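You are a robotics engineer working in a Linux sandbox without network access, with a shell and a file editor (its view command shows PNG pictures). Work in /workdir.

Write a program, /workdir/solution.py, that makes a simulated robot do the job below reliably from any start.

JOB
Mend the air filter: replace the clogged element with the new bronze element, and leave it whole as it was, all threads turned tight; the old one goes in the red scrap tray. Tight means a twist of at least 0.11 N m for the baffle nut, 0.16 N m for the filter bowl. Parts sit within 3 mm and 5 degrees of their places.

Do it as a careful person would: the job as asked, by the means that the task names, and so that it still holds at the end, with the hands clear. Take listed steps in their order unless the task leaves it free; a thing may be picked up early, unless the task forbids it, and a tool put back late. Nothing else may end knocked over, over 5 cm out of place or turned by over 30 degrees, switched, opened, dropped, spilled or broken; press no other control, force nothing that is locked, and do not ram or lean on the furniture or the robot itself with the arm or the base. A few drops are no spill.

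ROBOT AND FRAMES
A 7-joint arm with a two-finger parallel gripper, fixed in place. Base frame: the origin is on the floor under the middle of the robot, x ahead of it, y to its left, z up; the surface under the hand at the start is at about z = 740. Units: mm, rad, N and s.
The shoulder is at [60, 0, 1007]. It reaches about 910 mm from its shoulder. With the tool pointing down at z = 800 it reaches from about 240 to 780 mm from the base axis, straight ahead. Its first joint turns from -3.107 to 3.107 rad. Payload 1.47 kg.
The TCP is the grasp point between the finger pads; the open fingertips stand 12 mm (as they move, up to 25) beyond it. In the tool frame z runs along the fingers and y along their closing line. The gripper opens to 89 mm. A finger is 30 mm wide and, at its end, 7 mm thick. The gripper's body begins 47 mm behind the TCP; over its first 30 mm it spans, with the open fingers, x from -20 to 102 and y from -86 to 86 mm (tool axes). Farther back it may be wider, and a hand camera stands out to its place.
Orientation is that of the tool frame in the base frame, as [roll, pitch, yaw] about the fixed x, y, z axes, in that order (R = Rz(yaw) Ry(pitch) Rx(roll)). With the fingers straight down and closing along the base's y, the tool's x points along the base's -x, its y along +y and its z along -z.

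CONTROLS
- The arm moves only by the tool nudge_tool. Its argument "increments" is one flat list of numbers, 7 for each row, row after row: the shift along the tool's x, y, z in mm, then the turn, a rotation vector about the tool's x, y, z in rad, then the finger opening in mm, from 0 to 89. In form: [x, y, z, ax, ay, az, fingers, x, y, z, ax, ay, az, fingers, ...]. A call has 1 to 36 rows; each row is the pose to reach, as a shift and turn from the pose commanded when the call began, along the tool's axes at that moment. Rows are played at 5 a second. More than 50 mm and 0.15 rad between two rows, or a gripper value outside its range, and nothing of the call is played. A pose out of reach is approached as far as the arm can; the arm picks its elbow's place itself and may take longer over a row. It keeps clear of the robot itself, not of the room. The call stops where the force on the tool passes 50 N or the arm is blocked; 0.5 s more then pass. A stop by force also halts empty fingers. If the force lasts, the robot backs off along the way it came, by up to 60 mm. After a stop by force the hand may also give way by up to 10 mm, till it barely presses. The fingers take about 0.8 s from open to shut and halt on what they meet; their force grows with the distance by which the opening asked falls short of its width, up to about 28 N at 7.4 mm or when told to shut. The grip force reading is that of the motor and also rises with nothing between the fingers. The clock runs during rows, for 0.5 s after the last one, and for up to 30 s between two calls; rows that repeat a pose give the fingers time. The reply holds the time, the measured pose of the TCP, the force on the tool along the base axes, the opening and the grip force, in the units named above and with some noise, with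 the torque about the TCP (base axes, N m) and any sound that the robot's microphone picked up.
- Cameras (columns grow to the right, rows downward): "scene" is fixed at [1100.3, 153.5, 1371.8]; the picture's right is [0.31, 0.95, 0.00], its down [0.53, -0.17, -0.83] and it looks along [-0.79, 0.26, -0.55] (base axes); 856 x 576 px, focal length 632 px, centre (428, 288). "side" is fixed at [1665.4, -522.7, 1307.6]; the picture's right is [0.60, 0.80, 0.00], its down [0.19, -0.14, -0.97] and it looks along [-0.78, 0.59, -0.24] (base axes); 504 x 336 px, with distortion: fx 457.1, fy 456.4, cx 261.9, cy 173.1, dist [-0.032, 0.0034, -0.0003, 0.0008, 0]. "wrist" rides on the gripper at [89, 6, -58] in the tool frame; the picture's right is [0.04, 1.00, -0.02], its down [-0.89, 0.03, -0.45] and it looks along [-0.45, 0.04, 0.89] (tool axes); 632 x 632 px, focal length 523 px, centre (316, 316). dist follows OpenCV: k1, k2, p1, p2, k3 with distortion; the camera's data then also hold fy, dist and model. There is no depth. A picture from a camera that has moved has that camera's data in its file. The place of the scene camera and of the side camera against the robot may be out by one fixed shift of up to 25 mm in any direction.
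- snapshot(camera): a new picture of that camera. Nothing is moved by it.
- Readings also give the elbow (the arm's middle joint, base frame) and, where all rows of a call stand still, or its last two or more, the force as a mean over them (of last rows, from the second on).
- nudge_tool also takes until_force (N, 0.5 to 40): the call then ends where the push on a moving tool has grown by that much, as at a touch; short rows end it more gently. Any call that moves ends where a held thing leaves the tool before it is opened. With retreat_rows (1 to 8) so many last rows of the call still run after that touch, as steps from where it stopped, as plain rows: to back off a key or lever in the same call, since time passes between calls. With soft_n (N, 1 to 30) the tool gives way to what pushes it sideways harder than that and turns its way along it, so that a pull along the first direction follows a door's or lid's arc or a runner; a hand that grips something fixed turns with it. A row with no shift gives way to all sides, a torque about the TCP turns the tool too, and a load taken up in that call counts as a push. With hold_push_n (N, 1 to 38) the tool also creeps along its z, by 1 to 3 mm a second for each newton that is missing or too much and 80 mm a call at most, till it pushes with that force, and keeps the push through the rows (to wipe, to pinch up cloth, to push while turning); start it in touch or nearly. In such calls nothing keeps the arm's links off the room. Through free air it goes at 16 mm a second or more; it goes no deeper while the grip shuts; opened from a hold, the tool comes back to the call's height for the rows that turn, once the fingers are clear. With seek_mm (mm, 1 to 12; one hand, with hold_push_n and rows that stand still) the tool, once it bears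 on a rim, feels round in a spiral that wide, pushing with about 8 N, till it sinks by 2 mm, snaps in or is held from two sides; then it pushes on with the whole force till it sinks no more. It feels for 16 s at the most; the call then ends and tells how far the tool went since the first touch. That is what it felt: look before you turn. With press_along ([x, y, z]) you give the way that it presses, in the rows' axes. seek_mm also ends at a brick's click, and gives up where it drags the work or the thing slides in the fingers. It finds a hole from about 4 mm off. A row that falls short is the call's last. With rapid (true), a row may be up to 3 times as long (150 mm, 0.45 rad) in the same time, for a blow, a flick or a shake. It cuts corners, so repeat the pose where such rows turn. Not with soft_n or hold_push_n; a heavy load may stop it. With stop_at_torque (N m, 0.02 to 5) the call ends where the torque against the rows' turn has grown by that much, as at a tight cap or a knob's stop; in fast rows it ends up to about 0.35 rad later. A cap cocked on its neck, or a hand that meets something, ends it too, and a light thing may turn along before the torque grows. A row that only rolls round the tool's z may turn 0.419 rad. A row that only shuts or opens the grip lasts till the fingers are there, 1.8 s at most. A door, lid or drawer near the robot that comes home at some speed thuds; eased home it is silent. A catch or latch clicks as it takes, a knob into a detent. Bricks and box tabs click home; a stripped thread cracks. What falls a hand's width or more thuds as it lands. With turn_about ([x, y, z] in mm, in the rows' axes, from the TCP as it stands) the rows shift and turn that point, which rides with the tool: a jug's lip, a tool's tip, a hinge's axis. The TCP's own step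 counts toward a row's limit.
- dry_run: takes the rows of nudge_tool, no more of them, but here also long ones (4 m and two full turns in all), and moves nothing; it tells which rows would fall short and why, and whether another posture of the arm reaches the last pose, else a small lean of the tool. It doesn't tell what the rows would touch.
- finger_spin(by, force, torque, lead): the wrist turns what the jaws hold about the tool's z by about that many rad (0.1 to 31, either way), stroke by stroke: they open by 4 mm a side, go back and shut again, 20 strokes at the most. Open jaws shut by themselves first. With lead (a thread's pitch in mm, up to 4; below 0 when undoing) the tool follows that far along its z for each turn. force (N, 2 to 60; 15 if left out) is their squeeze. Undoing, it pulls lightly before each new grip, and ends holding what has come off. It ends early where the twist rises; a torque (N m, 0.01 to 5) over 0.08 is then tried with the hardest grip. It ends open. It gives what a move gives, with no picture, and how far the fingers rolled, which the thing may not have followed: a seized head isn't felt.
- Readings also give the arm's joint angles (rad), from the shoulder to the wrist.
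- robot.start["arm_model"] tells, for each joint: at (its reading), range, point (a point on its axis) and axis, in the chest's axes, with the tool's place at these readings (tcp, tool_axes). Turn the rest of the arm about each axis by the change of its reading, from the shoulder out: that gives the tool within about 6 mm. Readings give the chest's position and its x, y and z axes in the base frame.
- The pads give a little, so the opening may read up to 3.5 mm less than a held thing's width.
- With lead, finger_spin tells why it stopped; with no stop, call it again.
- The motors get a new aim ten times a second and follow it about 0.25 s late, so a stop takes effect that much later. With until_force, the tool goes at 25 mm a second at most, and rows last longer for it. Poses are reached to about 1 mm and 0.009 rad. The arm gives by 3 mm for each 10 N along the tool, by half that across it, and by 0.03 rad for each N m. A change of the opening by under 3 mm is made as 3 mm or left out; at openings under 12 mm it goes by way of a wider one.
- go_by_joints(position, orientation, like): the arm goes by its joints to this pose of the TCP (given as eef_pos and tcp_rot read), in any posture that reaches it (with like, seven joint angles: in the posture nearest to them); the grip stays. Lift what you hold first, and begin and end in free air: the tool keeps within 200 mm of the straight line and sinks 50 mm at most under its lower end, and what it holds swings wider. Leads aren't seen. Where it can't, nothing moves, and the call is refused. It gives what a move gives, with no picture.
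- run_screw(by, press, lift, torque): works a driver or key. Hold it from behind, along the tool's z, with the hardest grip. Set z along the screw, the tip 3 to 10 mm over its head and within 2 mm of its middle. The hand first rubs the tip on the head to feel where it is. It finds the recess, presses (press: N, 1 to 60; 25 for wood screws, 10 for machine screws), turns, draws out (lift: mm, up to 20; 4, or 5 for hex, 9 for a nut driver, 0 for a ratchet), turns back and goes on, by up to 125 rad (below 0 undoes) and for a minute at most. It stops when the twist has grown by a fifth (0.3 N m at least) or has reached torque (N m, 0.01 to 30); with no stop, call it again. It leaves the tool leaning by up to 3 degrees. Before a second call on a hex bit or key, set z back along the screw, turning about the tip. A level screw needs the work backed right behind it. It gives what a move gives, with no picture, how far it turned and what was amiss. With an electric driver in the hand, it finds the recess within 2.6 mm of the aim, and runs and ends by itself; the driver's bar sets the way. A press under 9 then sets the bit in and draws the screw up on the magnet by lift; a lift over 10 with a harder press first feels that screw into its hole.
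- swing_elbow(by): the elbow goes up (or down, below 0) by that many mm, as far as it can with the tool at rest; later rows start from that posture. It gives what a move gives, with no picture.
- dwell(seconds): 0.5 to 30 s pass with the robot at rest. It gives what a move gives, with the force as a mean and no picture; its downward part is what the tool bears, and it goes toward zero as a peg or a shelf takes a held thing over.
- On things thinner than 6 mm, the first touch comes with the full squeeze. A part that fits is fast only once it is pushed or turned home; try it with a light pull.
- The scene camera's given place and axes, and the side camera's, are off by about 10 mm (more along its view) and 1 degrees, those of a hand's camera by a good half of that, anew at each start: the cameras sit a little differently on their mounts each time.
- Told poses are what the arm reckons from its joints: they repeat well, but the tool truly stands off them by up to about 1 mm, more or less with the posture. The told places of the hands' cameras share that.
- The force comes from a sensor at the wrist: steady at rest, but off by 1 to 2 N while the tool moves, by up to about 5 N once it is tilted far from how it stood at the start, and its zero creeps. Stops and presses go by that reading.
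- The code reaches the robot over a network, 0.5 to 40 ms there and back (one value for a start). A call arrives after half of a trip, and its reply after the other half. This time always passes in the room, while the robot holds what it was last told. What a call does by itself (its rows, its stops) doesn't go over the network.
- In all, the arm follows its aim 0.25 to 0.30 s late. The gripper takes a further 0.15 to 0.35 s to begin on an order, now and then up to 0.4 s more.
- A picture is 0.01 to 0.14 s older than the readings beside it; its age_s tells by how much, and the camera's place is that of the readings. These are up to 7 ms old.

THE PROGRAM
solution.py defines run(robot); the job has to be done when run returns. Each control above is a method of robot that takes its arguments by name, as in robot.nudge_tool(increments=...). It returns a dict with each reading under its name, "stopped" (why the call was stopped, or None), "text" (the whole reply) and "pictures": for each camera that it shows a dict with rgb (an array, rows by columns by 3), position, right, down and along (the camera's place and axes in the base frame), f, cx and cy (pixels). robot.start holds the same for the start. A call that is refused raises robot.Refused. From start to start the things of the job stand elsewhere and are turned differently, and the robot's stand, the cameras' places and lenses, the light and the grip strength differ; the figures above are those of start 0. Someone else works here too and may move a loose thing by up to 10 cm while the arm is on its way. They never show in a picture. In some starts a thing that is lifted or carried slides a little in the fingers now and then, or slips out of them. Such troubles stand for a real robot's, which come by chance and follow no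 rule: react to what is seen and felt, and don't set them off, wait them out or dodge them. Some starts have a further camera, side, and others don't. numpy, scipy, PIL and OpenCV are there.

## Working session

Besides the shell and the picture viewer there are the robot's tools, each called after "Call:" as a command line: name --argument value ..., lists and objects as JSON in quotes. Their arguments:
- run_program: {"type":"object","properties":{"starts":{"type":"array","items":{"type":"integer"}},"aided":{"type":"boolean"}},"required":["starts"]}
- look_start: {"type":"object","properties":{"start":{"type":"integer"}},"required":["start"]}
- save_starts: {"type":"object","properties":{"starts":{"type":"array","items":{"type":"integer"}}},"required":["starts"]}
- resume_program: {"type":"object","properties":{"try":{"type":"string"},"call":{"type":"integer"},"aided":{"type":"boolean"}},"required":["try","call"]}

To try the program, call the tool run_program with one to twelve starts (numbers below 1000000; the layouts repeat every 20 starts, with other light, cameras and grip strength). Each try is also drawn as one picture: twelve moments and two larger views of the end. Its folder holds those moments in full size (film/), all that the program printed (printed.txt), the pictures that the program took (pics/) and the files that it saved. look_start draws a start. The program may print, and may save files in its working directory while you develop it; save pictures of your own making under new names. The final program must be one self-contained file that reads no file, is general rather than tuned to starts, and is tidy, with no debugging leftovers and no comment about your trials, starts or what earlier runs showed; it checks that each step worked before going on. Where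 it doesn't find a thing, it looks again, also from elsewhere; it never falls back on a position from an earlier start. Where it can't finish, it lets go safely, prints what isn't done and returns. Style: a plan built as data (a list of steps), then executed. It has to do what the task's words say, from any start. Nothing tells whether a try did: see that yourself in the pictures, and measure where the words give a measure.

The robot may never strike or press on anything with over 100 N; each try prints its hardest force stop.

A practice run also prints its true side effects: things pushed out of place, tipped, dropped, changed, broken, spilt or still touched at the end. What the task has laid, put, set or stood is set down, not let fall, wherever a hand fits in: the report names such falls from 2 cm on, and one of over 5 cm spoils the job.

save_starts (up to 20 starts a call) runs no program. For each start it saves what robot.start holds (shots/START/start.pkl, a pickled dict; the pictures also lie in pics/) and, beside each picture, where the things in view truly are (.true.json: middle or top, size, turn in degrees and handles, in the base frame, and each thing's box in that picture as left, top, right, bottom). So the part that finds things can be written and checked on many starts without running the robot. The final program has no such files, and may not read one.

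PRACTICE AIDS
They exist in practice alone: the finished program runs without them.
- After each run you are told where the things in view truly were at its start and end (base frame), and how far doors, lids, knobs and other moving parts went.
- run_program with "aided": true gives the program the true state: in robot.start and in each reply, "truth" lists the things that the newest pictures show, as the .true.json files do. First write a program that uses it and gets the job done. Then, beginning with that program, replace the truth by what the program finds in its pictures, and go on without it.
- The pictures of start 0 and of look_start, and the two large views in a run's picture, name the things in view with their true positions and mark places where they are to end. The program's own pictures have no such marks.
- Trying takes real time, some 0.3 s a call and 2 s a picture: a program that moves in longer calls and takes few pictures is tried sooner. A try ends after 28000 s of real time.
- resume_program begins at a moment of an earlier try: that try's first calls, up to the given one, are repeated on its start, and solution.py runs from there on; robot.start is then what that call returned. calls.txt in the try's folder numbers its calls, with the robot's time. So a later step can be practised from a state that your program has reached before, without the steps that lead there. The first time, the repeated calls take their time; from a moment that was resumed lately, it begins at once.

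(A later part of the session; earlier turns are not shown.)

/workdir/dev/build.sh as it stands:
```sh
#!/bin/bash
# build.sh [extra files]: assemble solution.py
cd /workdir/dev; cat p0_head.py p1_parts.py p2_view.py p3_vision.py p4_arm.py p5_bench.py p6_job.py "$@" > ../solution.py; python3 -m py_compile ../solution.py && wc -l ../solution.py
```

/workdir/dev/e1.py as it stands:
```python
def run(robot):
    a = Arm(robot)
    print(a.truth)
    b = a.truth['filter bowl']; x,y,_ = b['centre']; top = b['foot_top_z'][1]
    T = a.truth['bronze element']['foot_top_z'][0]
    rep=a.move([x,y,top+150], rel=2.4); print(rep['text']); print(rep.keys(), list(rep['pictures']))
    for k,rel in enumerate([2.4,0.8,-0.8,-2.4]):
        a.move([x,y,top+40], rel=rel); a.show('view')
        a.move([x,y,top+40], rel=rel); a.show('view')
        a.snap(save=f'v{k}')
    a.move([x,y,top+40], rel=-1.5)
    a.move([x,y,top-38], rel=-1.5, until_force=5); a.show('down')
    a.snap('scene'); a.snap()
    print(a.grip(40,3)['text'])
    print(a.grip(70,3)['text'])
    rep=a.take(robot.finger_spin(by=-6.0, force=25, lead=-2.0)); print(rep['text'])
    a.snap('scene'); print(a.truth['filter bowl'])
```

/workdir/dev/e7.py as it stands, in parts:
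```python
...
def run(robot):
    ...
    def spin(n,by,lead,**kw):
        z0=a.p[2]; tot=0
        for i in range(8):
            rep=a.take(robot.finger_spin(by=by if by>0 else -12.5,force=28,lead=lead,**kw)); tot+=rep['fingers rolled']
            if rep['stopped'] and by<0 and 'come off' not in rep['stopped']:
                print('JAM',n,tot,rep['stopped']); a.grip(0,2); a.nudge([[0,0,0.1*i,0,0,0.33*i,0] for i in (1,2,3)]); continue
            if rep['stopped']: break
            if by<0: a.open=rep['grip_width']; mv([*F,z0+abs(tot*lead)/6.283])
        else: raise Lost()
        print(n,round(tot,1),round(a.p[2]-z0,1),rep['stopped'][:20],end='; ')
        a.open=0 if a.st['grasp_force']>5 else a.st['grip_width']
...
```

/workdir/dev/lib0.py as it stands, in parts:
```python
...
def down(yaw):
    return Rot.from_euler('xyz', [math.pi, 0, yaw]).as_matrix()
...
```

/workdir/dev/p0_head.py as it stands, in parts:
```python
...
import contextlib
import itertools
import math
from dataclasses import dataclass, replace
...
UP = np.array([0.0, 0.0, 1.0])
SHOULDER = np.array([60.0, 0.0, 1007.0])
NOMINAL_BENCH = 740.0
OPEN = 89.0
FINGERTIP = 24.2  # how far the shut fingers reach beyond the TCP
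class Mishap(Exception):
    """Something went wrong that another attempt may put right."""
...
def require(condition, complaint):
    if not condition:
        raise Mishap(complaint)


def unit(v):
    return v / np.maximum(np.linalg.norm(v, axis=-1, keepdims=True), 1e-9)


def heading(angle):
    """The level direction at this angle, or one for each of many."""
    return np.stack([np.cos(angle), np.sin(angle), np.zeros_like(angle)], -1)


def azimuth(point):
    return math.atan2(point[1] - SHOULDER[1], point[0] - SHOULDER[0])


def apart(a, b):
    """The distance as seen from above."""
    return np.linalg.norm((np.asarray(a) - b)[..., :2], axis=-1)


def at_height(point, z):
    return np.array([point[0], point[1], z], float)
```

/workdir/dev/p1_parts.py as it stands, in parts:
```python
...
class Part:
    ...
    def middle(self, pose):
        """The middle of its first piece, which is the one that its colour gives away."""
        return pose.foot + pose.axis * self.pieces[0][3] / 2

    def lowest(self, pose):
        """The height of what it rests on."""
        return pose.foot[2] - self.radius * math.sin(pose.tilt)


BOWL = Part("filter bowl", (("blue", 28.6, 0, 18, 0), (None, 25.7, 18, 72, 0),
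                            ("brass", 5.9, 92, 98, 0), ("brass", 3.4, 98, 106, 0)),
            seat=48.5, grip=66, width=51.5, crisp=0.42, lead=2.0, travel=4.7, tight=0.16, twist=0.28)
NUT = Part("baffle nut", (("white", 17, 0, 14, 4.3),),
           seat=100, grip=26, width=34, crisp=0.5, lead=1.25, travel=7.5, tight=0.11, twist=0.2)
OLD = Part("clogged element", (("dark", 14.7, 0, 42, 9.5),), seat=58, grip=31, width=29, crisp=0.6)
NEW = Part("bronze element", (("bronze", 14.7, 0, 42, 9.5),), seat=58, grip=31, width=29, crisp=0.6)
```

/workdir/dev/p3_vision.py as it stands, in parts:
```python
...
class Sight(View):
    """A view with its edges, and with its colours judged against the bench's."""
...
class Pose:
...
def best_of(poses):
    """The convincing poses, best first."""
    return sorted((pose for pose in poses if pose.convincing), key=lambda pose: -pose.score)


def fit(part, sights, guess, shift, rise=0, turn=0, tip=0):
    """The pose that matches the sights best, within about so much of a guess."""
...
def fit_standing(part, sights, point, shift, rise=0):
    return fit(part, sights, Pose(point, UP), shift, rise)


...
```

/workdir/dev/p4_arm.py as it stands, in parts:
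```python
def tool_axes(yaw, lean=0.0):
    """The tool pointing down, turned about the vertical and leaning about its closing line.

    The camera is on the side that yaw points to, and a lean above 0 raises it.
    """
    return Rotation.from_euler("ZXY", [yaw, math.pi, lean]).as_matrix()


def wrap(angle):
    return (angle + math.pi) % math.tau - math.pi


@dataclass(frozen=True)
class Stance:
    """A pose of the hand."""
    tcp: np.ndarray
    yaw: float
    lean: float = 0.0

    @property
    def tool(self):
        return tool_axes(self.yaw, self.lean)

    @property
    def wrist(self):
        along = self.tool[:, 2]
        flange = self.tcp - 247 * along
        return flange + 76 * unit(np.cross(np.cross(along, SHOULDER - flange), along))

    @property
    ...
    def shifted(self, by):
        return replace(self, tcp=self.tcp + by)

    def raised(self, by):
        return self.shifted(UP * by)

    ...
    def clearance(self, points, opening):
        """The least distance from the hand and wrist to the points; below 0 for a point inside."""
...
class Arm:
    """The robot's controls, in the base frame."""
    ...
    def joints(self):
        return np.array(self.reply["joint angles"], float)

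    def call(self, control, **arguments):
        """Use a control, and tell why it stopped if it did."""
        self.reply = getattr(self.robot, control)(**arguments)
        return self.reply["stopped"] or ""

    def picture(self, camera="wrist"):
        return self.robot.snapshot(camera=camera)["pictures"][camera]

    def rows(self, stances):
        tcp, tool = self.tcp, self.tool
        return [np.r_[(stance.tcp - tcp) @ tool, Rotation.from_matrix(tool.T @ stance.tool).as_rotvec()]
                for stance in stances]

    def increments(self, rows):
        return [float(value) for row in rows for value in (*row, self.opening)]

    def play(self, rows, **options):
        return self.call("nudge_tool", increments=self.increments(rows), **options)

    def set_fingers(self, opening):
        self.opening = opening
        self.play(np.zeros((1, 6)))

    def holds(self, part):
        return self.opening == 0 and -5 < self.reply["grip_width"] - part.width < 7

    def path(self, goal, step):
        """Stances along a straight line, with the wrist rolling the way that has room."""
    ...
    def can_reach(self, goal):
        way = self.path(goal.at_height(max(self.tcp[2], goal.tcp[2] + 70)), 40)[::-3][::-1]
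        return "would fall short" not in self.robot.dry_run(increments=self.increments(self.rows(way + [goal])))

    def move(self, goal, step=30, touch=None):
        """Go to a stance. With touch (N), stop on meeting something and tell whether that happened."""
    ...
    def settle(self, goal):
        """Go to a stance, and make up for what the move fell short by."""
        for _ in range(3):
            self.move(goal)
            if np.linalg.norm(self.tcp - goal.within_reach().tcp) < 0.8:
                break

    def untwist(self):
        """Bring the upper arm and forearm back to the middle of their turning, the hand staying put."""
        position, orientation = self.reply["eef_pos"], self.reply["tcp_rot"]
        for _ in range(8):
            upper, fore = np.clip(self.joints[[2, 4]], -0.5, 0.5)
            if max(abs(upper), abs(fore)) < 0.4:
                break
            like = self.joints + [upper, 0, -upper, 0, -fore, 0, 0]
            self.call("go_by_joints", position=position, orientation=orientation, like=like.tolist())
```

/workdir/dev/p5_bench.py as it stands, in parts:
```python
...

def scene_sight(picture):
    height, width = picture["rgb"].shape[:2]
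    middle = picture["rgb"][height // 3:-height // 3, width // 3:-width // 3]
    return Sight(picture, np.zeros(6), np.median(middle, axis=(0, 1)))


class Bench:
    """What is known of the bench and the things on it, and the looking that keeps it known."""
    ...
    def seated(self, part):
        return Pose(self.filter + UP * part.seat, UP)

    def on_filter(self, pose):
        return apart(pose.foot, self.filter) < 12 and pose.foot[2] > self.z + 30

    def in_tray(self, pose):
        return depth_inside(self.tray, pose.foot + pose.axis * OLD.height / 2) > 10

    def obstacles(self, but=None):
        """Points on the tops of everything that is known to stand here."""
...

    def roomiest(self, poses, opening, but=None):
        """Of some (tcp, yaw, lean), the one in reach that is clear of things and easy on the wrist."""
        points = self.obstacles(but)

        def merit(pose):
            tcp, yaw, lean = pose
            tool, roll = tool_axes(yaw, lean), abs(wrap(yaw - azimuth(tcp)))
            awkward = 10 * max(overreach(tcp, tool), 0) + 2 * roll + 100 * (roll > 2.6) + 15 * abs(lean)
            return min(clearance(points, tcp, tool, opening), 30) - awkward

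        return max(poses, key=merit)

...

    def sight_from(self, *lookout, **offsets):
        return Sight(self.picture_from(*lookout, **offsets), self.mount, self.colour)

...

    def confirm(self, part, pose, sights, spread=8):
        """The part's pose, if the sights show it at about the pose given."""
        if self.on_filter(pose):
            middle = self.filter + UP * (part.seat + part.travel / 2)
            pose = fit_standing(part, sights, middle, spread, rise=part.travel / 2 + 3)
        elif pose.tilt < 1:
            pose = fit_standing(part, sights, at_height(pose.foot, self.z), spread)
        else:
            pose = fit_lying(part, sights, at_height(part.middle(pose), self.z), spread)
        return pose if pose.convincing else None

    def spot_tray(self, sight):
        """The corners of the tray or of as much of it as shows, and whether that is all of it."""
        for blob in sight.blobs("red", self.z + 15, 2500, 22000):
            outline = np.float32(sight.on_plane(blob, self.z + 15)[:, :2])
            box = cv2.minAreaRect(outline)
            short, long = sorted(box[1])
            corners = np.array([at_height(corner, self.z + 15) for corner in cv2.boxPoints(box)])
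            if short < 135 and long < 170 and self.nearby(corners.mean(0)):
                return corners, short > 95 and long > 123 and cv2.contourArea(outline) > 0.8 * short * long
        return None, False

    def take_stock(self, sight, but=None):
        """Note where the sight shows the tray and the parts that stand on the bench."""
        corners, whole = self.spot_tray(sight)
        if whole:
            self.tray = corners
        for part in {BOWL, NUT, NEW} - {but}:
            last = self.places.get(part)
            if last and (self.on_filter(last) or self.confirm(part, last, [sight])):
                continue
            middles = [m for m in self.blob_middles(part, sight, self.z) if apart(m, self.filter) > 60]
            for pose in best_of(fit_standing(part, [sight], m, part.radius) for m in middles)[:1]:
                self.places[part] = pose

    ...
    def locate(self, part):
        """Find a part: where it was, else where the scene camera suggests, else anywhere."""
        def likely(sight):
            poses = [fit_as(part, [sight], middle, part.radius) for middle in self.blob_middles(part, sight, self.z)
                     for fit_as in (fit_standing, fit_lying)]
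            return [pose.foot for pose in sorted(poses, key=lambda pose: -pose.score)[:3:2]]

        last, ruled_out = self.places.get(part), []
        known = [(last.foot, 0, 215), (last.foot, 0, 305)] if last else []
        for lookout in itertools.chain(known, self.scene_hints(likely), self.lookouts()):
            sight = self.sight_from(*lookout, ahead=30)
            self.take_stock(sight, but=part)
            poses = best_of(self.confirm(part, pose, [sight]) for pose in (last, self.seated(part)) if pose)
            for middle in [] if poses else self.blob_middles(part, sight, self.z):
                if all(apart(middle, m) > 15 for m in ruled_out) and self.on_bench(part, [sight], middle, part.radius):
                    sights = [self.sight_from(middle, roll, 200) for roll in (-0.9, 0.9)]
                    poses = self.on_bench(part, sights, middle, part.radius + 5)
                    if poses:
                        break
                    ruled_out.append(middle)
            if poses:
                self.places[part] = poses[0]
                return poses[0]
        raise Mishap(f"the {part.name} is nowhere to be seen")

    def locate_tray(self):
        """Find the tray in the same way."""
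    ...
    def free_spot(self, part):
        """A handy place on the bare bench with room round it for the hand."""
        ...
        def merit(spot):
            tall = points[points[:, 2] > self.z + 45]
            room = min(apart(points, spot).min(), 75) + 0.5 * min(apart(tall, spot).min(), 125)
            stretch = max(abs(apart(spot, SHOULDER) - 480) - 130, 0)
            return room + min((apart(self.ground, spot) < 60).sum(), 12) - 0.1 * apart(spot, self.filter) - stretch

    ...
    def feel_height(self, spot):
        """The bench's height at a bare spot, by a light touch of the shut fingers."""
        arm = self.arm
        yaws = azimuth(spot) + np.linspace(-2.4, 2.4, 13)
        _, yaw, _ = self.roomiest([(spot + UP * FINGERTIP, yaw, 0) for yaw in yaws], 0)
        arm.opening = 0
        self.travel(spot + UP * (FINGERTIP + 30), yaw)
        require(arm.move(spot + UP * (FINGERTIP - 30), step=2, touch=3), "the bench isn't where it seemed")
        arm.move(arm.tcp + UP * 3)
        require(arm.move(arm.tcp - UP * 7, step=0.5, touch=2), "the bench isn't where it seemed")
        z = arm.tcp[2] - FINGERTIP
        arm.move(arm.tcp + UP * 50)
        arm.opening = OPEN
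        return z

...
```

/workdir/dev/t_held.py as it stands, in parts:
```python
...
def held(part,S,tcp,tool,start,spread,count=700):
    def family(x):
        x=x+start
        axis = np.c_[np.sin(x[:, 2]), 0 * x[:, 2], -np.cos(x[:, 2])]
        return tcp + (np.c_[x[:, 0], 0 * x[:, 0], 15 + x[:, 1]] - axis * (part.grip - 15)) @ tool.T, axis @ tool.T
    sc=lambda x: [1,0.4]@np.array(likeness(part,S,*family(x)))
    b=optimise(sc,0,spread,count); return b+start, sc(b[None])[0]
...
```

Call:
resume_program --try "015_start138" --call 99

```text
start 138: the program ran to its end; ended at 494 s after 129 calls; force stops 0; side effects: af baffle is still touched; picture: runs/020_start138/film.png
truly, at the start (base frame, mm): bronze element middle [375.0, 338.0, 759.0], turned 174.0 degrees; baffle nut middle [67.0, 458.0, 845.0], turned 5.0 degrees; filter bowl middle [67.0, 458.0, 840.0], turned 74.0 degrees; clogged element middle [67.0, 458.0, 817.0], turned 5.0 degrees; red scrap tray top [229.0, 440.0, 742.0], turned -7.0 degrees
truly, at the end (base frame, mm): bronze element middle [375.0, 338.0, 759.0], turned 174.0 degrees; baffle nut middle [404.0, 291.0, 881.0], turned -23.0 degrees; filter bowl middle [-72.0, 376.0, 791.0], turned 94.0 degrees; clogged element middle [67.0, 458.0, 817.0], turned 5.0 degrees; red scrap tray top [229.0, 440.0, 742.0], turned -7.0 degrees; scrap tray middle [229.0, 440.0, 753.0], turned -7.0 degrees
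.1] None None
mid 441.5 [ 233.5  448.  1040. ] [-0.976, -0.007, 2.175, 1.827, 0.005, 1.311, -0.005] [77.9, 49.9, 1299.9] None None
go_by_joints 443.0 [ 233.6  448.1 1040. ] [-0.45, -0.054, 1.621, 1.827, 0.058, 1.312, -0.049] [65.9, 55.0, 1299.1] None None
go_by_joints 444.6 [ 233.6  447.8 1039.9] [-0.326, 0.007, 1.529, 1.833, -0.003, 1.306, -0.003] [80.9, 48.1, 1299.9] None None
go_by_joints 446.2 [ 233.5  447.8 1039.9] [-0.328, 0.014, 1.536, 1.831, -0.014, 1.307, 0.005] [82.9, 47.9, 1300.2] None None
go_by_joints 447.5 [ 233.1  448.3 1040. ] [-0.002, 0.023, 1.216, 1.82, -0.024, 1.318, 0.016] [84.7, 49.0, 1300.2] None None
go_by_joints 448.8 [ 233.1  448.3 1039.9] [-0.002, 0.023, 1.216, 1.82, -0.024, 1.318, 0.016] [85.0, 48.9, 1299.0] None None
go_by_joints 450.1 [ 233.2  448.3 1039.9] [-0.002, 0.023, 1.216, 1.82, -0.024, 1.318, 0.016] [85.0, 48.9, 1299.0] None None
go_by_joints 451.5 [ 233.1  448.3 1039.9] [-0.002, 0.023, 1.216, 1.82, -0.024, 1.318, 0.016] [85.0, 48.9, 1299.0] None None
go_by_joints 452.8 [ 233.1  448.3 1039.9] [-0.002, 0.023, 1.216, 1.82, -0.024, 1.318, 0.016] [85.0, 48.9, 1299.0] None None
mid 457.9 [ 234.6  447.4 1039.8] [0.047, 0.0, 1.15, 1.831, 0.002, 1.307, -2.8] [78.9, 49.0, 1299.9] None None
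[False, False, True, True]
mid 463.3 [234.1 447.  960.6] [0.201, 0.073, 1.021, 2.016, -0.072, 1.087, 0.049] [98.9, 53.9, 1297.0] None None
-0.6 350 .............
-0.6 420 .............
-0.6 500 .............
-0.6 600 .....xxx.....
0.97 350 ......x......
0.97 420 .............
0.97 500 x...........x
0.97 600 xx.........xx
-1.57 0.97 472.3 [403.4 289.7 899. ] [0.702, 0.335, 0.449, 2.037, -0.974, 1.506, 2.48] [153.0, 107.9, 1268.0] None None
-1.57 0 474.6 [404.2 289.8 900.4] [0.335, 0.014, 0.363, 2.229, 0.003, 0.894, 1.566] [104.2, 34.9, 1299.1] None None
1.57 0.97 481.4 [404.1 290.3 899.7] [1.134, 0.48, -0.958, 2.019, 1.121, 1.676, -2.559] [166.9, 129.1, 1252.9] None None
1.57 0 483.7 [404.2 290.  899.7] [2.164, 0.243, -1.511, 2.215, 0.302, 0.935, -1.796] [62.1, 90.2, 1290.9] None None
0.8 0.97 486.5 [403.9 289.4 899.9] [2.381, 0.204, -2.011, 2.562, 1.587, 0.997, -2.306] [66.0, 60.0, 1298.1] None None
0.8 0 488.8 [404.3 290.4 900.8] [2.152, 0.651, -1.618, 2.173, 0.733, 1.131, -1.347] [7.0, 175.0, 1242.0] None None
0.2 0.97 491.4 [404.1 289.4 899.6] [2.705, 0.506, -1.972, 2.704, 2.323, 0.593, -2.124] [-31.9, 95.9, 1273.0] None None
0.2 0 493.7 [404.3 290.4 900.5] [2.171, 0.497, -1.585, 2.192, 0.586, 1.038, -0.644] [25.1, 144.0, 1265.0] None None
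```

```bash
cd /workdir && python3 - <<'E'
p='/workdir/dev/p4_arm.py'; s=open(p).read()
a=s.index('    def rows(self'); b=s.index('    def increments')
s=s[:a]+'''    def rows(self, stances):
        """The shifts and turns that lead through the stances; turns run on past half a turn."""
        tcp, tool, rows = self.tcp, self.tool, []
        for stance in stances:
            turn = Rotation.from_matrix(tool.T @ stance.tool).as_rotvec()
            if rows and np.linalg.norm(turn - rows[-1][3:]) > math.pi:
                turn -= math.tau * unit(turn)
            rows.append(np.r_[(stance.tcp - tcp) @ tool, turn])
        return rows

'''+s[b:]
a=s.index('    def untwist')
s=s[:a]+'''    def untwist(self):
        """Bring the upper arm and forearm back to the middle of their turning, the hand staying put."""
        like = self.joints * [0, 0, 0, 1, 0, 1, 0] + [azimuth(self.tcp), 0, 0, 0, 0, 0, 0]
        self.call("go_by_joints", position=self.reply["eef_pos"], orientation=self.reply["tcp_rot"], like=like.tolist())
'''
open(p,'w').write(s)
E
cat > dev/e9.py <<'E'


def run(robot):
    a = Arm(robot); a.opening = 0 if robot.start['grasp_force'] > 5 else robot.start['grip_width']
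    def show(t): print(t, a.reply['time'], a.tcp.round(), a.joints.round(1), a.reply['stopped'] or '', a.reply.get('out of reach, approached as far as the arm can', ''))
    def untw():
        a.move(Stance(at_height(SHOULDER+480*heading(0.9), 1040), 0.9)); show('mid')
        try: a.untwist()
        except robot.Refused as e: print(e)
        show('untw')
    a.move(a.stance.raised(140))
    untw()
    a.move(Stance(at_height(SHOULDER+480*heading(1.2), 1040), 1.2+2.8))
    print([a.can_reach(Stance(at_height(SHOULDER+480*heading(1.2), 800), 1.2+r, l)) for r in (-2.8, -2, 0, 3.1) for l in (0, -0.6, 0.97)])
    for rolls in ((-1.57,), (1.57,), (0.8, 0.2), (1.57, 0.8, 0.2), (-1.57, -0.8, -0.2)):
      for roll in rolls:
        for lean in (0.97, 0):
            try: a.move(Stance(at_height(SHOULDER+450*heading(0.7), 900), 0.7+roll, lean))
            except Mishap as e: print(e)
      print(rolls); untw()
E
cd dev; cat p0_head.py p4_arm.py e9.py > ../solution.py
```

```text
(no output)
```

Call:
resume_program --try "015_start138" --call 99

```text
start 138: the program ran to its end; ended at 535 s after 48 calls; force stops 0; side effects: af baffle is still touched; picture: runs/021_start138/film.png
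truly, at the start (base frame, mm): bronze element middle [375.0, 338.0, 759.0], turned 174.0 degrees; baffle nut middle [67.0, 458.0, 845.0], turned 5.0 degrees; filter bowl middle [67.0, 458.0, 840.0], turned 74.0 degrees; clogged element middle [67.0, 458.0, 817.0], turned 5.0 degrees; red scrap tray top [229.0, 440.0, 742.0], turned -7.0 degrees
truly, at the end (base frame, mm): bronze element middle [375.0, 338.0, 759.0], turned 174.0 degrees; baffle nut middle [358.0, 376.0, 1022.0], turned -23.0 degrees; filter bowl middle [-72.0, 376.0, 791.0], turned 94.0 degrees; clogged element middle [67.0, 458.0, 817.0], turned 5.0 degrees; red scrap tray top [229.0, 440.0, 742.0], turned -7.0 degrees; scrap tray middle [229.0, 440.0, 753.0], turned -7.0 degrees
mid 442.6 [ 358.  377. 1040.] [-1.1 -0.   2.   1.8  0.   1.3 -0. ]  
untw 445.6 [ 358.  377. 1040.] [-1.1 -0.   2.   1.8  0.   1.3 -0. ]  
[True, True, True, True, True, True, True, True, True, True, True, False]
(-1.57,)
mid 467.6 [ 360.  376. 1041.] [-1.5 -0.   2.4  1.8  0.   1.3 -0. ]  
untw 471.0 [ 360.  376. 1040.] [-1.5 -0.   2.3  1.8  0.   1.3  0. ]  
(1.57,)
mid 479.7 [ 358.  376. 1040.] [-0.9 -0.   1.8  1.8  0.   1.3 -0. ]  
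untw 482.7 [ 358.  376. 1040.] [-0.8 -0.   1.6  1.8  0.   1.3 -0. ]  
(0.8, 0.2)
mid 494.7 [ 358.  376. 1041.] [-1.8 -0.8  2.1  1.  -2.5 -1.7  2.7]  
it found no way there; nothing moved
untw 494.7 [ 358.  376. 1041.] [-1.8 -0.8  2.1  1.  -2.5 -1.7  2.7]  
(1.57, 0.8, 0.2)
mid 512.4 [ 357.  376. 1041.] [-0.6  0.3  1.7  1.8 -0.3  1.3  0.2]  
untw 515.1 [ 358.  375. 1041.] [-0.1 -0.   1.   1.8  0.   1.3 -0. ]  
(-1.57, -0.8, -0.2)
mid 534.6 [ 358.  376. 1040.] [-1.8 -0.8  2.1  1.  -2.5 -1.7  2.7]  
it found no way there; nothing moved
untw 534.6 [ 358.  376. 1040.] [-1.8 -0.8  2.1  1.  -2.5 -1.7  2.7]
```

```bash
cd /workdir && cat > dev/e9.py <<'E'


def run(robot):
    a = Arm(robot); a.opening = 0 if robot.start['grasp_force'] > 5 else robot.start['grip_width']
    def show(t): print(t, a.reply['time'], a.joints.round(1), a.reply['stopped'] or '', a.reply.get('out of reach, approached as far as the arm can', ''))
    def untw(r):
        a.move(Stance(at_height(SHOULDER+r*heading(0.9), 1060), 0.9)); show(f'mid {r}')
        try: a.untwist()
        except robot.Refused as e: print(e)
        show('   untw')
    a.move(a.stance.raised(140))
    untw(370); untw(550)
    for rolls in ((-1.57,), (1.57,), (1.57,0.8), (-2.2,), (2.2,), (1.57, 0.8, 0.2)):
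      for roll in rolls:
        for lean in (0.97, 0):
            try: a.move(Stance(at_height(SHOULDER+450*heading(0.7), 900), 0.7+roll, lean))
            except Mishap as e: print(e)
      print(rolls); untw(370)
E
cd dev; cat p0_head.py p4_arm.py e9.py > ../solution.py
```

```text
(no output)
```

Call:
resume_program --try "015_start138" --call 99

```text
start 138: the program ran to its end; ended at 517 s after 35 calls; force stops 0; side effects: af baffle is still touched; picture: runs/022_start138/film.png
truly, at the start (base frame, mm): bronze element middle [375.0, 338.0, 759.0], turned 174.0 degrees; baffle nut middle [67.0, 458.0, 845.0], turned 5.0 degrees; filter bowl middle [67.0, 458.0, 840.0], turned 74.0 degrees; clogged element middle [67.0, 458.0, 817.0], turned 5.0 degrees; red scrap tray top [229.0, 440.0, 742.0], turned -7.0 degrees
truly, at the end (base frame, mm): bronze element middle [375.0, 338.0, 759.0], turned 174.0 degrees; baffle nut middle [290.0, 291.0, 1042.0], turned -23.0 degrees; filter bowl middle [-72.0, 376.0, 791.0], turned 94.0 degrees; clogged element middle [67.0, 458.0, 817.0], turned 5.0 degrees; red scrap tray top [229.0, 440.0, 742.0], turned -7.0 degrees; scrap tray middle [229.0, 440.0, 753.0], turned -7.0 degrees
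mid 370 442.1 [-1.2  0.6  2.4  2.1 -0.4  1.5  0.4]  
it found no way there; nothing moved
   untw 442.1 [-1.2  0.6  2.4  2.1 -0.4  1.5  0.4]  
mid 550 444.1 [-1.4 -0.4  2.   1.4  0.4  1.5 -0.3]  
it found no way there; nothing moved
   untw 444.1 [-1.4 -0.4  2.   1.4  0.4  1.5 -0.3]  
(-1.57,)
mid 370 454.3 [-1.3  0.5  2.4  2.1 -0.4  1.4  0.4]  
it found no way there; nothing moved
   untw 454.3 [-1.3  0.5  2.4  2.1 -0.4  1.4  0.4]  
(1.57,)
mid 370 463.0 [-1.1  0.6  2.3  2.1 -0.5  1.5  0.4]  
it found no way there; nothing moved
   untw 463.0 [-1.1  0.6  2.3  2.1 -0.5  1.5  0.4]  
(1.57, 0.8)
mid 370 476.1 [-1.   0.7  2.2  2.1 -0.5  1.5  0.5]  
it found no way there; nothing moved
   untw 476.1 [-1.   0.7  2.2  2.1 -0.5  1.5  0.5]  
(-2.2,)
mid 370 488.0 [-1.3  0.5  2.4  2.1 -0.3  1.4  0.3]  
it found no way there; nothing moved
   untw 488.0 [-1.3  0.5  2.4  2.1 -0.3  1.4  0.3]  
(2.2,)
mid 370 498.7 [-1.1  0.6  2.3  2.1 -0.5  1.5  0.4]  
it found no way there; nothing moved
   untw 498.7 [-1.1  0.6  2.3  2.1 -0.5  1.5  0.4]  
(1.57, 0.8, 0.2)
mid 370 516.7 [-0.9  0.8  2.2  2.1 -0.6  1.6  0.6]  
it found no way there; nothing moved
   untw 516.7 [-0.9  0.8  2.2  2.1 -0.6  1.6  0.6]
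```

```bash
cd /workdir && cat > dev/e9.py <<'E'


def run(robot):
    a = Arm(robot); a.opening = 0 if robot.start['grasp_force'] > 5 else robot.start['grip_width']
    def show(t): print(t, a.reply['time'], a.joints.round(1), a.reply['stopped'] or '', a.reply.get('out of reach, approached as far as the arm can', ''))
    def st(r, z, az=0.9): return Stance(at_height(SHOULDER+r*heading(az), z), az)
    def gj(s, like):
        try: a.call('go_by_joints', position=s.tcp.tolist(), orientation=Rotation.from_matrix(s.tool).as_euler('xyz').tolist(), like=like); show('   ok'); return True
        except robot.Refused as e: print('   refused')
    a.move(a.stance.raised(140))
    for r0, z0, r1, z1 in ((480, 1200, 580, 1040), (580, 1040, 580, 1040), (480, 1200, 380, 1040), (480, 1040, 600, 1040), (480, 1040, 350, 1040)):
        a.move(st(r0, z0)); show(f'{r0} {z0} {r1} {z1}')
        a.call('swing_elbow', by=200); show('   swing')
        j2, j4 = (0.3, 1.4) if r1 > 480 else (-0.3, 2.1)
        if gj(st(r1, z1), [0.9, j2, 0, j4, 0, 1.4, 0]):
            a.move(st(r0, z0)); gj(st(r1, z1), [0.9-2.8, -j2, 2.8, j4, 0, 1.4, 0])
E
cd dev; cat p0_head.py p4_arm.py e9.py > ../solution.py
```

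```text
(no output)
```

Call:
resume_program --try "015_start138" --call 99

```text
start 138: the program ran to its end; ended at 455 s after 16 calls; force stops 0; side effects: af baffle is still touched; picture: runs/023_start138/film.png
truly, at the start (base frame, mm): bronze element middle [375.0, 338.0, 759.0], turned 174.0 degrees; baffle nut middle [67.0, 458.0, 845.0], turned 5.0 degrees; filter bowl middle [67.0, 458.0, 840.0], turned 74.0 degrees; clogged element middle [67.0, 458.0, 817.0], turned 5.0 degrees; red scrap tray top [229.0, 440.0, 742.0], turned -7.0 degrees
truly, at the end (base frame, mm): bronze element middle [375.0, 338.0, 759.0], turned 174.0 degrees; baffle nut middle [358.0, 377.0, 1021.0], turned -23.0 degrees; filter bowl middle [-72.0, 376.0, 791.0], turned 94.0 degrees; clogged element middle [67.0, 458.0, 817.0], turned 5.0 degrees; red scrap tray top [229.0, 440.0, 742.0], turned -7.0 degrees; scrap tray middle [229.0, 440.0, 753.0], turned -7.0 degrees
480 1200 580 1040 442.8 [-1.4 -0.3  2.   1.2  0.2  1.8 -0.2]  
   swing 443.6 [-1.3 -0.3  2.   1.2  0.2  1.8 -0.2]  row 1
   refused
580 1040 580 1040 445.8 [-1.5 -0.5  2.1  1.3  0.5  1.5 -0.3]  
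   swing 447.1 [-1.9 -0.4  2.6  1.4  0.2  1.4 -0.1]  row 1
   refused
480 1200 380 1040 449.3 [-1.7 -0.2  2.5  1.2  0.1  1.8 -0.1]  
   swing 450.1 [-1.7 -0.2  2.5  1.2  0.1  1.8 -0.1]  row 1
   refused
480 1040 600 1040 452.1 [-1.5 -0.   2.4  1.8  0.   1.3 -0. ]  
   swing 453.0 [-1.5 -0.   2.4  1.8  0.   1.3 -0. ]  row 1
   refused
480 1040 350 1040 454.0 [-1.5 -0.   2.4  1.8  0.   1.3 -0. ]  
   swing 454.8 [-1.5 -0.   2.4  1.8  0.   1.3 -0. ]  row 1
   refused
```

```bash
cd /workdir
python3 - <<'E'
p='/workdir/dev/p4_arm.py'; s=open(p).read()
a=s.index('    def untwist')
s=s[:a]+'''    def raise_elbow(self):
        """Keep the elbow from sagging to one side, where the forearm would meet the stand's mast."""
        if abs(math.sin(self.joints[2])) > 0.3:
            self.call("swing_elbow", by=200)
'''
open(p,'w').write(s)

p='/workdir/dev/p0_head.py'; s=open(p).read()
s=s.replace('NOMINAL_BENCH =','LEFTMOST = 1.6  # beyond this azimuth the arm comes near the mast on its stand\nNOMINAL_BENCH =')
open(p,'w').write(s)

p='/workdir/dev/p5_bench.py'; s=open(p).read()
a=s.index('    def roomiest'); b=s.index('    def sight_from')
s=s[:a]+'''    def roomiest(self, stances, opening, but=None, cost=lambda stance: 0):
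        """Of some stances, one in reach that is clear of things and easy on the wrist."""
        points = self.obstacles(but)

        def merit(stance):
            roll = abs(wrap(stance.yaw - azimuth(stance.tcp)))
            straight_wrist = max(math.sin(stance.lean) * math.cos(roll) - 0.2, 0)
            awkward = 10 * stance.overreach + 2 * roll + 15 * (roll > 2.6) + 150 * straight_wrist
            return min(stance.clearance(points, opening), 30) - awkward - cost(stance)

        ranked = sorted(stances, key=merit, reverse=True)
        return next(filter(self.arm.can_reach, ranked), ranked[0])

    def travel(self, goal, hang=30):
        """Go up, over whatever is in the way, and down; hand and load reach hang below the TCP."""
        arm, points, now = self.arm, self.obstacles(), self.arm.stance
        tallest = points[len(self.leaflet):, 2].max(initial=self.z)
        z = max(tallest + 16 + hang, goal.tcp[2], min(now.tcp[2], self.z + 310))
        while z < self.z + 320 and any(stance.at_height(z).clearance(points, OPEN) < 15
                                       for stance in arm.path(goal, 30)):
            z += 20
        if apart(now.tcp, goal.tcp) > 10 or abs(wrap(goal.yaw - now.yaw)) + abs(goal.lean - now.lean) > 0.1:
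            if now.tcp[2] < z - 3:
                arm.move(now.at_height(z))
            arm.move(goal.at_height(z))
            arm.raise_elbow()
        arm.settle(goal)

    def sight(self):
        return Sight(self.arm.picture(), self.mount, self.colour)

    def picture_from(self, point, roll, height, ahead=0, aside=0):
        """A picture from over a point, the TCP ahead and aside of it along the tool's level axes.

        Where that is out of reach the camera is turned to the side, whence it sees farther out.
        """
        for yaw in azimuth(point) + np.array([roll, math.copysign(max(abs(roll), 1.6), roll)]):
            stance = Stance(at_height(point, self.z + height) + tool_axes(yaw) @ [ahead, aside, 0], yaw)
            if stance.overreach < 25:
                break
        with contextlib.suppress(OutOfReach):
            self.travel(stance)
        return self.arm.picture()

'''+s[b:]
s=s.replace('''def scene_sight''','''def all_round(point):
    """The yaws that the hand can take over a point."""
    return azimuth(point) + np.linspace(-2.9, 2.9, 30)


def scene_sight''')
a=s.index('    def confirm'); b=s.index('    def spot_tray')
s=s[:a]+'''    def refit(self, part, pose, sights):
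        """The part's pose as the sights show it, if it is about the pose given."""
        if self.on_filter(pose):
            return fit_standing(part, sights, self.filter + UP * (part.seat + part.travel / 2), 6, part.travel / 2)
        return fit(part, sights, pose, 8, turn=0.3)

'''+s[b:]
s=s.replace("self.confirm(part, last, [sight])):","self.refit(part, last, [sight]).convincing):")
s=s.replace("best_of(self.confirm(part, pose, [sight]) for","best_of(self.refit(part, pose, [sight]) for")
a=s.index("        yaws = azimuth(spot)"); b=s.index("        arm.opening = OPEN\n        return z")
s=s[:a]+'''        arm.opening = 0
        stance = self.roomiest([Stance(spot + UP * FINGERTIP, yaw) for yaw in all_round(spot)], 0)
        self.travel(stance.raised(30))
        require(arm.move(stance.raised(-30), step=2, touch=3), "the bench isn't where it seemed")
        arm.move(arm.stance.raised(3))
        require(arm.move(arm.stance.raised(-7), step=0.5, touch=2), "the bench isn't where it seemed")
        z = arm.tcp[2] - FINGERTIP
        arm.move(arm.stance.raised(50))
'''+s[b:]
s=s.replace('''            stretch = max(abs(apart(spot, SHOULDER) - 480) - 130, 0)
''','''            stretch = max(abs(apart(spot, SHOULDER) - 480) - 130, 0) + 500 * max(azimuth(spot) - LEFTMOST, 0)
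''')
open(p,'w').write(s)
E
cat > dev/p6_job.py <<'E'


LOW_LEAN = -0.6  # a lying part is taken at this lean, and stood up at a quarter turn more


def grips(part, pose):
    """Stances in which the jaws close across a part's axis, clear of what it rests on."""
    yaws = all_round(pose.foot) if pose.tilt < 0.1 else [pose.bearing, pose.bearing + math.pi]
    for yaw, lean in itertools.product(yaws, (LOW_LEAN, 0) if pose.tilt > 0.9 else (0, 0.3, 0.6)):
        tcp = pose.foot + pose.axis * min(part.grip, 0.75 * part.height + 20 * abs(lean))
        floor = part.lowest(pose) + 2 + FINGERTIP * math.cos(lean) + 15 * abs(math.sin(lean))
        yield Stance(at_height(tcp, max(tcp[2], floor)), yaw, lean)


@dataclass
class Hold:
    """How a part sits in the jaws, and so how to set it down."""
    part: Part
    lean: float        # the hand's lean for setting it down
    base: np.ndarray   # the point that then meets the bench, in the tool's axes
    stands: bool       # whether it then stands, or still lies

    @classmethod
    def of(cls, part, pose, stance):
        x, _, z = pose.axis @ stance.tool
        lean = round(math.atan2(x, -z), 2)
        if -0.65 < lean < 1.1:
            return cls(part, lean, (pose.foot - stance.tcp) @ stance.tool, True)
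        return cls(part, stance.lean, (part.lowest(pose) - stance.tcp[2]) * stance.tool[2], False)

    @property
    def upright(self):
        return self.stands and not self.lean

    def over(self, point, yaw):
        return Stance(point - tool_axes(yaw, self.lean) @ self.base, yaw, self.lean)


class Mechanic:
    """The steps of the job. Each finds out how things stand, so it can be tried again."""

    def __init__(self, robot):
        self.arm = Arm(robot)
        self.bench = Bench(self.arm)
        self.hold = None
        self.fallen = None  # the part that last left the fingers without being set down

    def survey(self):
        self.bench.survey()

    def set_aside(self, part):
        """If a part is on the filter, take it off and stand it on the bench."""
        bench = self.bench
        if bench.on_filter(bench.locate(part)):
            self.pick(part)
            self.park()
            require(not bench.on_filter(bench.locate(part)), f"the {part.name} is still on the filter")

    def scrap(self, part):
        """Set a part down in the scrap tray, unless that has been done."""
        bench, fallen, self.fallen = self.bench, self.fallen, None
        bench.locate_tray()
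        if not bench.in_tray(bench.locate(part)) or fallen == part:
            self.take(part)
            self.set_down(lambda: at_height(bench.tray.mean(0), bench.z + 4))
            bench.locate_tray()
            require(bench.in_tray(bench.locate(part)), f"the {part.name} isn't in the tray")

    def mount(self, part):
        """Bring a part from the bench to its place on the filter, and screw it tight if it has a thread."""
        self.set_aside(part)
        self.take(part)
        self.lower_onto_filter()
        if part.lead:
            self.tighten(part)
        self.let_go()
        self.check_seat(part)

    def withdraw(self):
        """Let go of anything held, setting it down somewhere else than here, and raise the hand."""
        arm, bench = self.arm, self.bench
        if self.hold and arm.holds(self.hold.part):
            bench.ground = bench.ground[apart(bench.ground, arm.tcp) > 50]
            self.park()
        elif self.hold:
            self.fallen = self.hold.part
            bench.places[self.fallen] = Pose(at_height(arm.tcp, bench.z), UP)
        if arm.tcp[2] < bench.z + 200 or not arm.opening:
            self.let_go()

    def take(self, part):
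        """Get a part upright into the upright hand, if need be by way of a better place."""
        self.pick(part)
        for _ in range(3):
            if not self.hold.upright:
                self.park()
                self.bench.locate(part)
                self.pick(part)
        require(self.hold.upright, f"the {part.name} doesn't stay upright")

    def choose_grip(self, part):
        """The best stance for gripping a part where it was just seen, and the pose that it is meant for."""
        pose = self.bench.places[part]
        if part.lead and self.bench.on_filter(pose):
            pose = self.bench.seated(part)
        ways_up = [pose]
        if pose.tilt > 0.9 and len(part.pieces) == 1:
            ways_up.append(Pose(pose.foot + pose.axis * part.height, -pose.axis))
        meant = {grip: way for way in ways_up for grip in grips(part, way)}

        def cost(grip):
            hold = Hold.of(part, meant[grip], grip)
            return 30 * (not hold.upright) + 25 * (not hold.stands)

        grip = self.bench.roomiest(meant, self.arm.opening, part, cost)
        require(not grip.overreach, f"the {part.name} is out of reach")
        return grip, meant[grip]

    def pick(self, part):
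        """Grip a part, unscrew it if it is on its thread, and lift it."""
        arm, bench = self.arm, self.bench
        arm.opening = part.width + 24
        grip, pose = self.choose_grip(part)
        threaded = part.lead and bench.on_filter(pose)
        watched = not threaded and not grip.lean
        bench.travel(grip.raised(70))
        if watched:
            seen = bench.refit(part, pose, [bench.sight()])
            require(seen.outlined, f"the {part.name} isn't where it was")
            grip, pose = grip.shifted(part.middle(seen) - part.middle(pose)), seen
        arm.settle(grip.raised(50))
        if arm.move(grip, step=5, touch=6):
            require(arm.tcp[2] < grip.tcp[2] + 8, f"the fingers met something at the {part.name}")
            grip = grip.at_height(arm.tcp[2] + 1.5)
        arm.settle(grip)
        if watched:
            require(fit(part, [bench.sight()], pose, 2.5, 1, 0.1).outlined, f"the {part.name} isn't between the fingers")
        if threaded:
            self.unscrew(part)
        else:
            arm.set_fingers(0)
        require(arm.holds(part), f"the fingers missed the {part.name}")
        self.hold = Hold.of(part, pose, grip)
        del bench.places[part]
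        require(not arm.move(arm.stance.raised(20), step=4, touch=20), f"the {part.name} doesn't come free")
        self.check_hold()

    def check_hold(self):
        require(self.arm.holds(self.hold.part), f"the {self.hold.part.name} slipped out of the fingers")

    def spin(self, part, way, **options):
        """Give a part up to two turns on (way 1) or off (-1). Returns why that stopped, and the mm gained."""
        stop = self.arm.call("finger_spin", by=12.5 * way, force=28, lead=way * part.lead, **options)
        self.arm.opening = 0 if "come off" in stop else part.width + 12
        return stop, abs(self.arm.reply["fingers rolled"]) * part.lead / math.tau

    def line_up(self, part, gap, yaw):
        """Put the open fingers back round a part that is about that far from its seat."""
        gap = np.clip(gap, 0, part.travel)
        self.arm.settle(Stance(self.bench.seated(part).foot + UP * (part.grip + gap), yaw))

    def unscrew(self, part):
        """Turn a part until it has come off its thread; it is then still held."""
        arm, gap = self.arm, 0.0
        for _ in range(10):
            stop, gained = self.spin(part, -1)
            if "come off" in stop:
                return
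            gap += gained
            self.line_up(part, gap, azimuth(arm.tcp) if stop else arm.stance.yaw)
            if stop:  # it binds: ease it back a little
                arm.set_fingers(0)
                arm.play([[0, 0, 0.1 * k, 0, 0, 0.33 * k] for k in (1, 2, 3)], stop_at_torque=0.3)
        raise Mishap(f"the {part.name} doesn't come off its thread")

    def tighten(self, part):
        gap = part.travel
        for _ in range(8):
            stop, gained = self.spin(part, 1, torque=part.twist)
            gap -= gained
            if stop or gap < -4:
                break
            self.line_up(part, gap, self.arm.stance.yaw)
        require("rose to the torque" in stop, f"the {part.name} doesn't get tight")
        require(gap < 0.3 * part.travel, f"the {part.name} jams on its thread")

    def carry_to(self, point, height):
        """Carry the held part to that high over a point, and look. Returns the stance for setting it there."""
        bench, hold = self.bench, self.hold
        stances = [hold.over(point, yaw) for yaw in all_round(point)]
        if not hold.stands:
            stances = [replace(stance, lean=LOW_LEAN) for stance in stances]
        yaw = bench.roomiest(stances, hold.part.width + 20).yaw
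        bench.travel(hold.over(point, yaw).raised(height), hang=math.hypot(*hold.base, hold.part.radius))
        self.check_hold()
        sight = bench.sight()
        bench.take_stock(sight, but=hold.part)
        if hold.upright:
            foot = self.arm.tcp + self.arm.tool @ hold.base
            seen = fit_standing(hold.part, [sight], foot - UP * 5, 0.5, rise=14)
            if seen.outlined and abs(foot[2] - seen.foot[2]) > 2:
                hold.base[2] += foot[2] - seen.foot[2]
        return hold.over(point, yaw)

    def park(self):
        self.set_down(lambda: self.bench.free_spot(self.hold.part))

    def set_down(self, choose):
        """Set the held part down at the point that choose gives, once a look shows that it still does."""
        arm, part = self.arm, self.hold.part
        for _ in range(4):
            point = choose()
            stance = self.carry_to(point, 130)
            if apart(choose(), point) < 15:
                break
        require(not arm.move(stance.raised(16), step=8, touch=5), "something is in the way")
        require(arm.move(stance.raised(-14), step=1.5, touch=3), f"nothing bears the {part.name}")
        self.check_hold()
        self.bench.places[part] = Pose(point, UP)
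        self.let_go()

    def let_go(self):
        """Open the fingers and lift them clear."""
        arm, self.hold = self.arm, None
        if not arm.opening:
            arm.set_fingers(min(arm.reply["grip_width"] + 20, OPEN))
        arm.move(arm.stance.raised(70), step=15)
        arm.opening = OPEN

    def lower_onto_filter(self):
        """Lower the held part over the stud until it rests on its seat or on the start of its thread."""
        arm, part = self.arm, self.hold.part
        rest = self.bench.seated(part).foot + UP * part.travel
        stance = self.carry_to(rest, 132 - part.seat - part.travel)
        if not arm.move(stance.raised(12), step=5, touch=4):
            arm.settle(stance.raised(12))
            arm.move(stance.raised(-10), step=1, touch=3)
        self.check_hold()
        if arm.tcp[2] > stance.tcp[2] + 1.5:
            arm.play(np.zeros((10, 6)), hold_push_n=6, seek_mm=5)
        else:
            arm.play(np.zeros((5, 6)), hold_push_n=6)
        self.check_hold()
        require(np.all(abs(arm.tcp - stance.tcp) < 3), f"the {part.name} doesn't go on")
        self.bench.places[part], self.hold = Pose(rest, UP), None

    def check_seat(self, part):
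        """See from two sides that a part sits where it belongs."""
        bench, seat = self.bench, self.bench.seated(part).foot
        sights = [bench.sight_from(seat, roll, part.seat + part.height + 80) for roll in (-1.2, 1.2)]
        pose = fit_standing(part, sights, seat + UP * part.travel / 2, 8, rise=part.travel / 2 + 3)
        require(pose.convincing, f"the {part.name} isn't on the filter")
        bench.places[part] = pose
        error = pose.foot - seat
        require(apart(error, 0) < 2 and abs(error[2]) < 3, f"the {part.name} sits {error.round(1)} mm off its place")


@dataclass(frozen=True)
class Step:
    goal: str
    action: Callable
    parts: tuple = ()


PLAN = [
    Step("find the filter and map the bench", Mechanic.survey),
    Step("unscrew the filter bowl and stand it aside", Mechanic.set_aside, (BOWL,)),
    Step("unscrew the baffle nut and lay it aside", Mechanic.set_aside, (NUT,)),
    Step("put the clogged element in the scrap tray", Mechanic.scrap, (OLD,)),
    Step("seat the bronze element", Mechanic.mount, (NEW,)),
    Step("screw the baffle nut on tight", Mechanic.mount, (NUT,)),
    Step("screw the filter bowl on tight", Mechanic.mount, (BOWL,)),
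    Step("see that the clogged element is still in the tray", Mechanic.scrap, (OLD,)),
    Step("take the hand clear", Mechanic.withdraw),
]
ATTEMPTS = 5


def attempt(mechanic, step):
    """Do one step; if it goes wrong, free the hand safely and return False."""
    try:
        step.action(mechanic, *step.parts)
        return True
    except (Mishap, mechanic.arm.robot.Refused) as trouble:
        print(f"Trying to {step.goal}: {trouble}.")
    for _ in range(ATTEMPTS):
        try:
            mechanic.withdraw()
            break
        except (Mishap, mechanic.arm.robot.Refused) as trouble:
            print(f"Freeing the hand: {trouble}.")
    return False


def run(robot):
    mechanic = Mechanic(robot)
    for number, step in enumerate(PLAN):
        if not any(attempt(mechanic, step) for _ in range(ATTEMPTS) if not mechanic.hold):
            print("Not done:", "; ".join(rest.goal for rest in PLAN[number:]))
            return
    print("The filter is mended.")
E
sed -i 's/^@dataclass(frozen=True)\nclass Stance/X/' dev/p4_arm.py
python3 - <<'E'
p='/workdir/dev/p4_arm.py'; s=open(p).read()
s=s.replace('@dataclass(frozen=True)\nclass Stance','@dataclass(frozen=True, eq=False)\nclass Stance')
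s=s.replace('''    @property
    def tool(self):
        return tool_axes(self.yaw, self.lean)''','''    @functools.cached_property
    def tool(self):
        return tool_axes(self.yaw, self.lean)''')
open(p,'w').write(s)
p='/workdir/dev/p0_head.py'; s=open(p).read()
s=s.replace('import itertools\n','import functools\nimport itertools\n')
open(p,'w').write(s)
E
dev/build.sh; cat dev/t_spot3.py | head -30
```

```text
1153 ../solution.py
from data import *
exec(open('../solution.py').read())
M=pickle.load(open('mounts.pkl','rb'))
def bench_colour(d):
    px=[]
    for e in d['log'][:4]:
        v=View(e['pic']); c,ok=v.rectify(v.rgb,level_grid(d['F'],d['T'],170,5)); px.append(c[ok])
    return np.median(np.concatenate(px),0)
def draw(s,part,pose):
    im=cv2.resize(s.rgb,None,fx=3,fy=3,interpolation=cv2.INTER_CUBIC); pts=[]
    old=s.edge_at
    def spy(p,t): pts.append(s.project(p)[0]); return old(p,t)
    s.edge_at=spy; likeness(part,s,pose.foot[None],pose.axis[None]); s.edge_at=old
    P=np.concatenate(pts)*3+1
    for u in P: cv2.circle(im,(int(u[0]),int(u[1])),2,(0,255,0),-1)
    c=(P.min(0)+P.max(0))/2; r=np.ptp(P,axis=0).max()*1.2
    return cv2.getRectSubPix(im,(int(2*r),int(2*r)),tuple(map(float,c)))
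if __name__=='__main__':
  ims=[]
  for s,i,part in [(8,11,NUT),(7,14,NUT),(13,1,NUT),(1,2,NUT),(2,0,NUT),(12,29,OLD),(7,30,OLD),(6,37,OLD),(13,37,OLD),(11,44,NEW),(6,2,NEW),(5,2,NEW),(8,44,NEW),(1,1,BOWL),(5,2,BOWL)]:
    d=load(PATHS[s]); T=d['T']; bc=bench_colour(d); b=Bench(None); b.z=T; b.filter=np.array([*d['F'],T]); b.colour=bc
    b.leaflet=fit_leaflet([Sight(e['pic'],M[s],bc) for e in d['log'][:4]],b.filter)
    S=Sight(d['log'][i]['pic'],M[s],bc)
    po=max([fit_lying(part,[S],m+UP*part.radius,part.radius) for m in b.blob_middles(part,S,T)],key=lambda p:p.score)
    ims.append(draw(S,part,po))
  sheet(ims,5,360,'../tmp/a.png')
```

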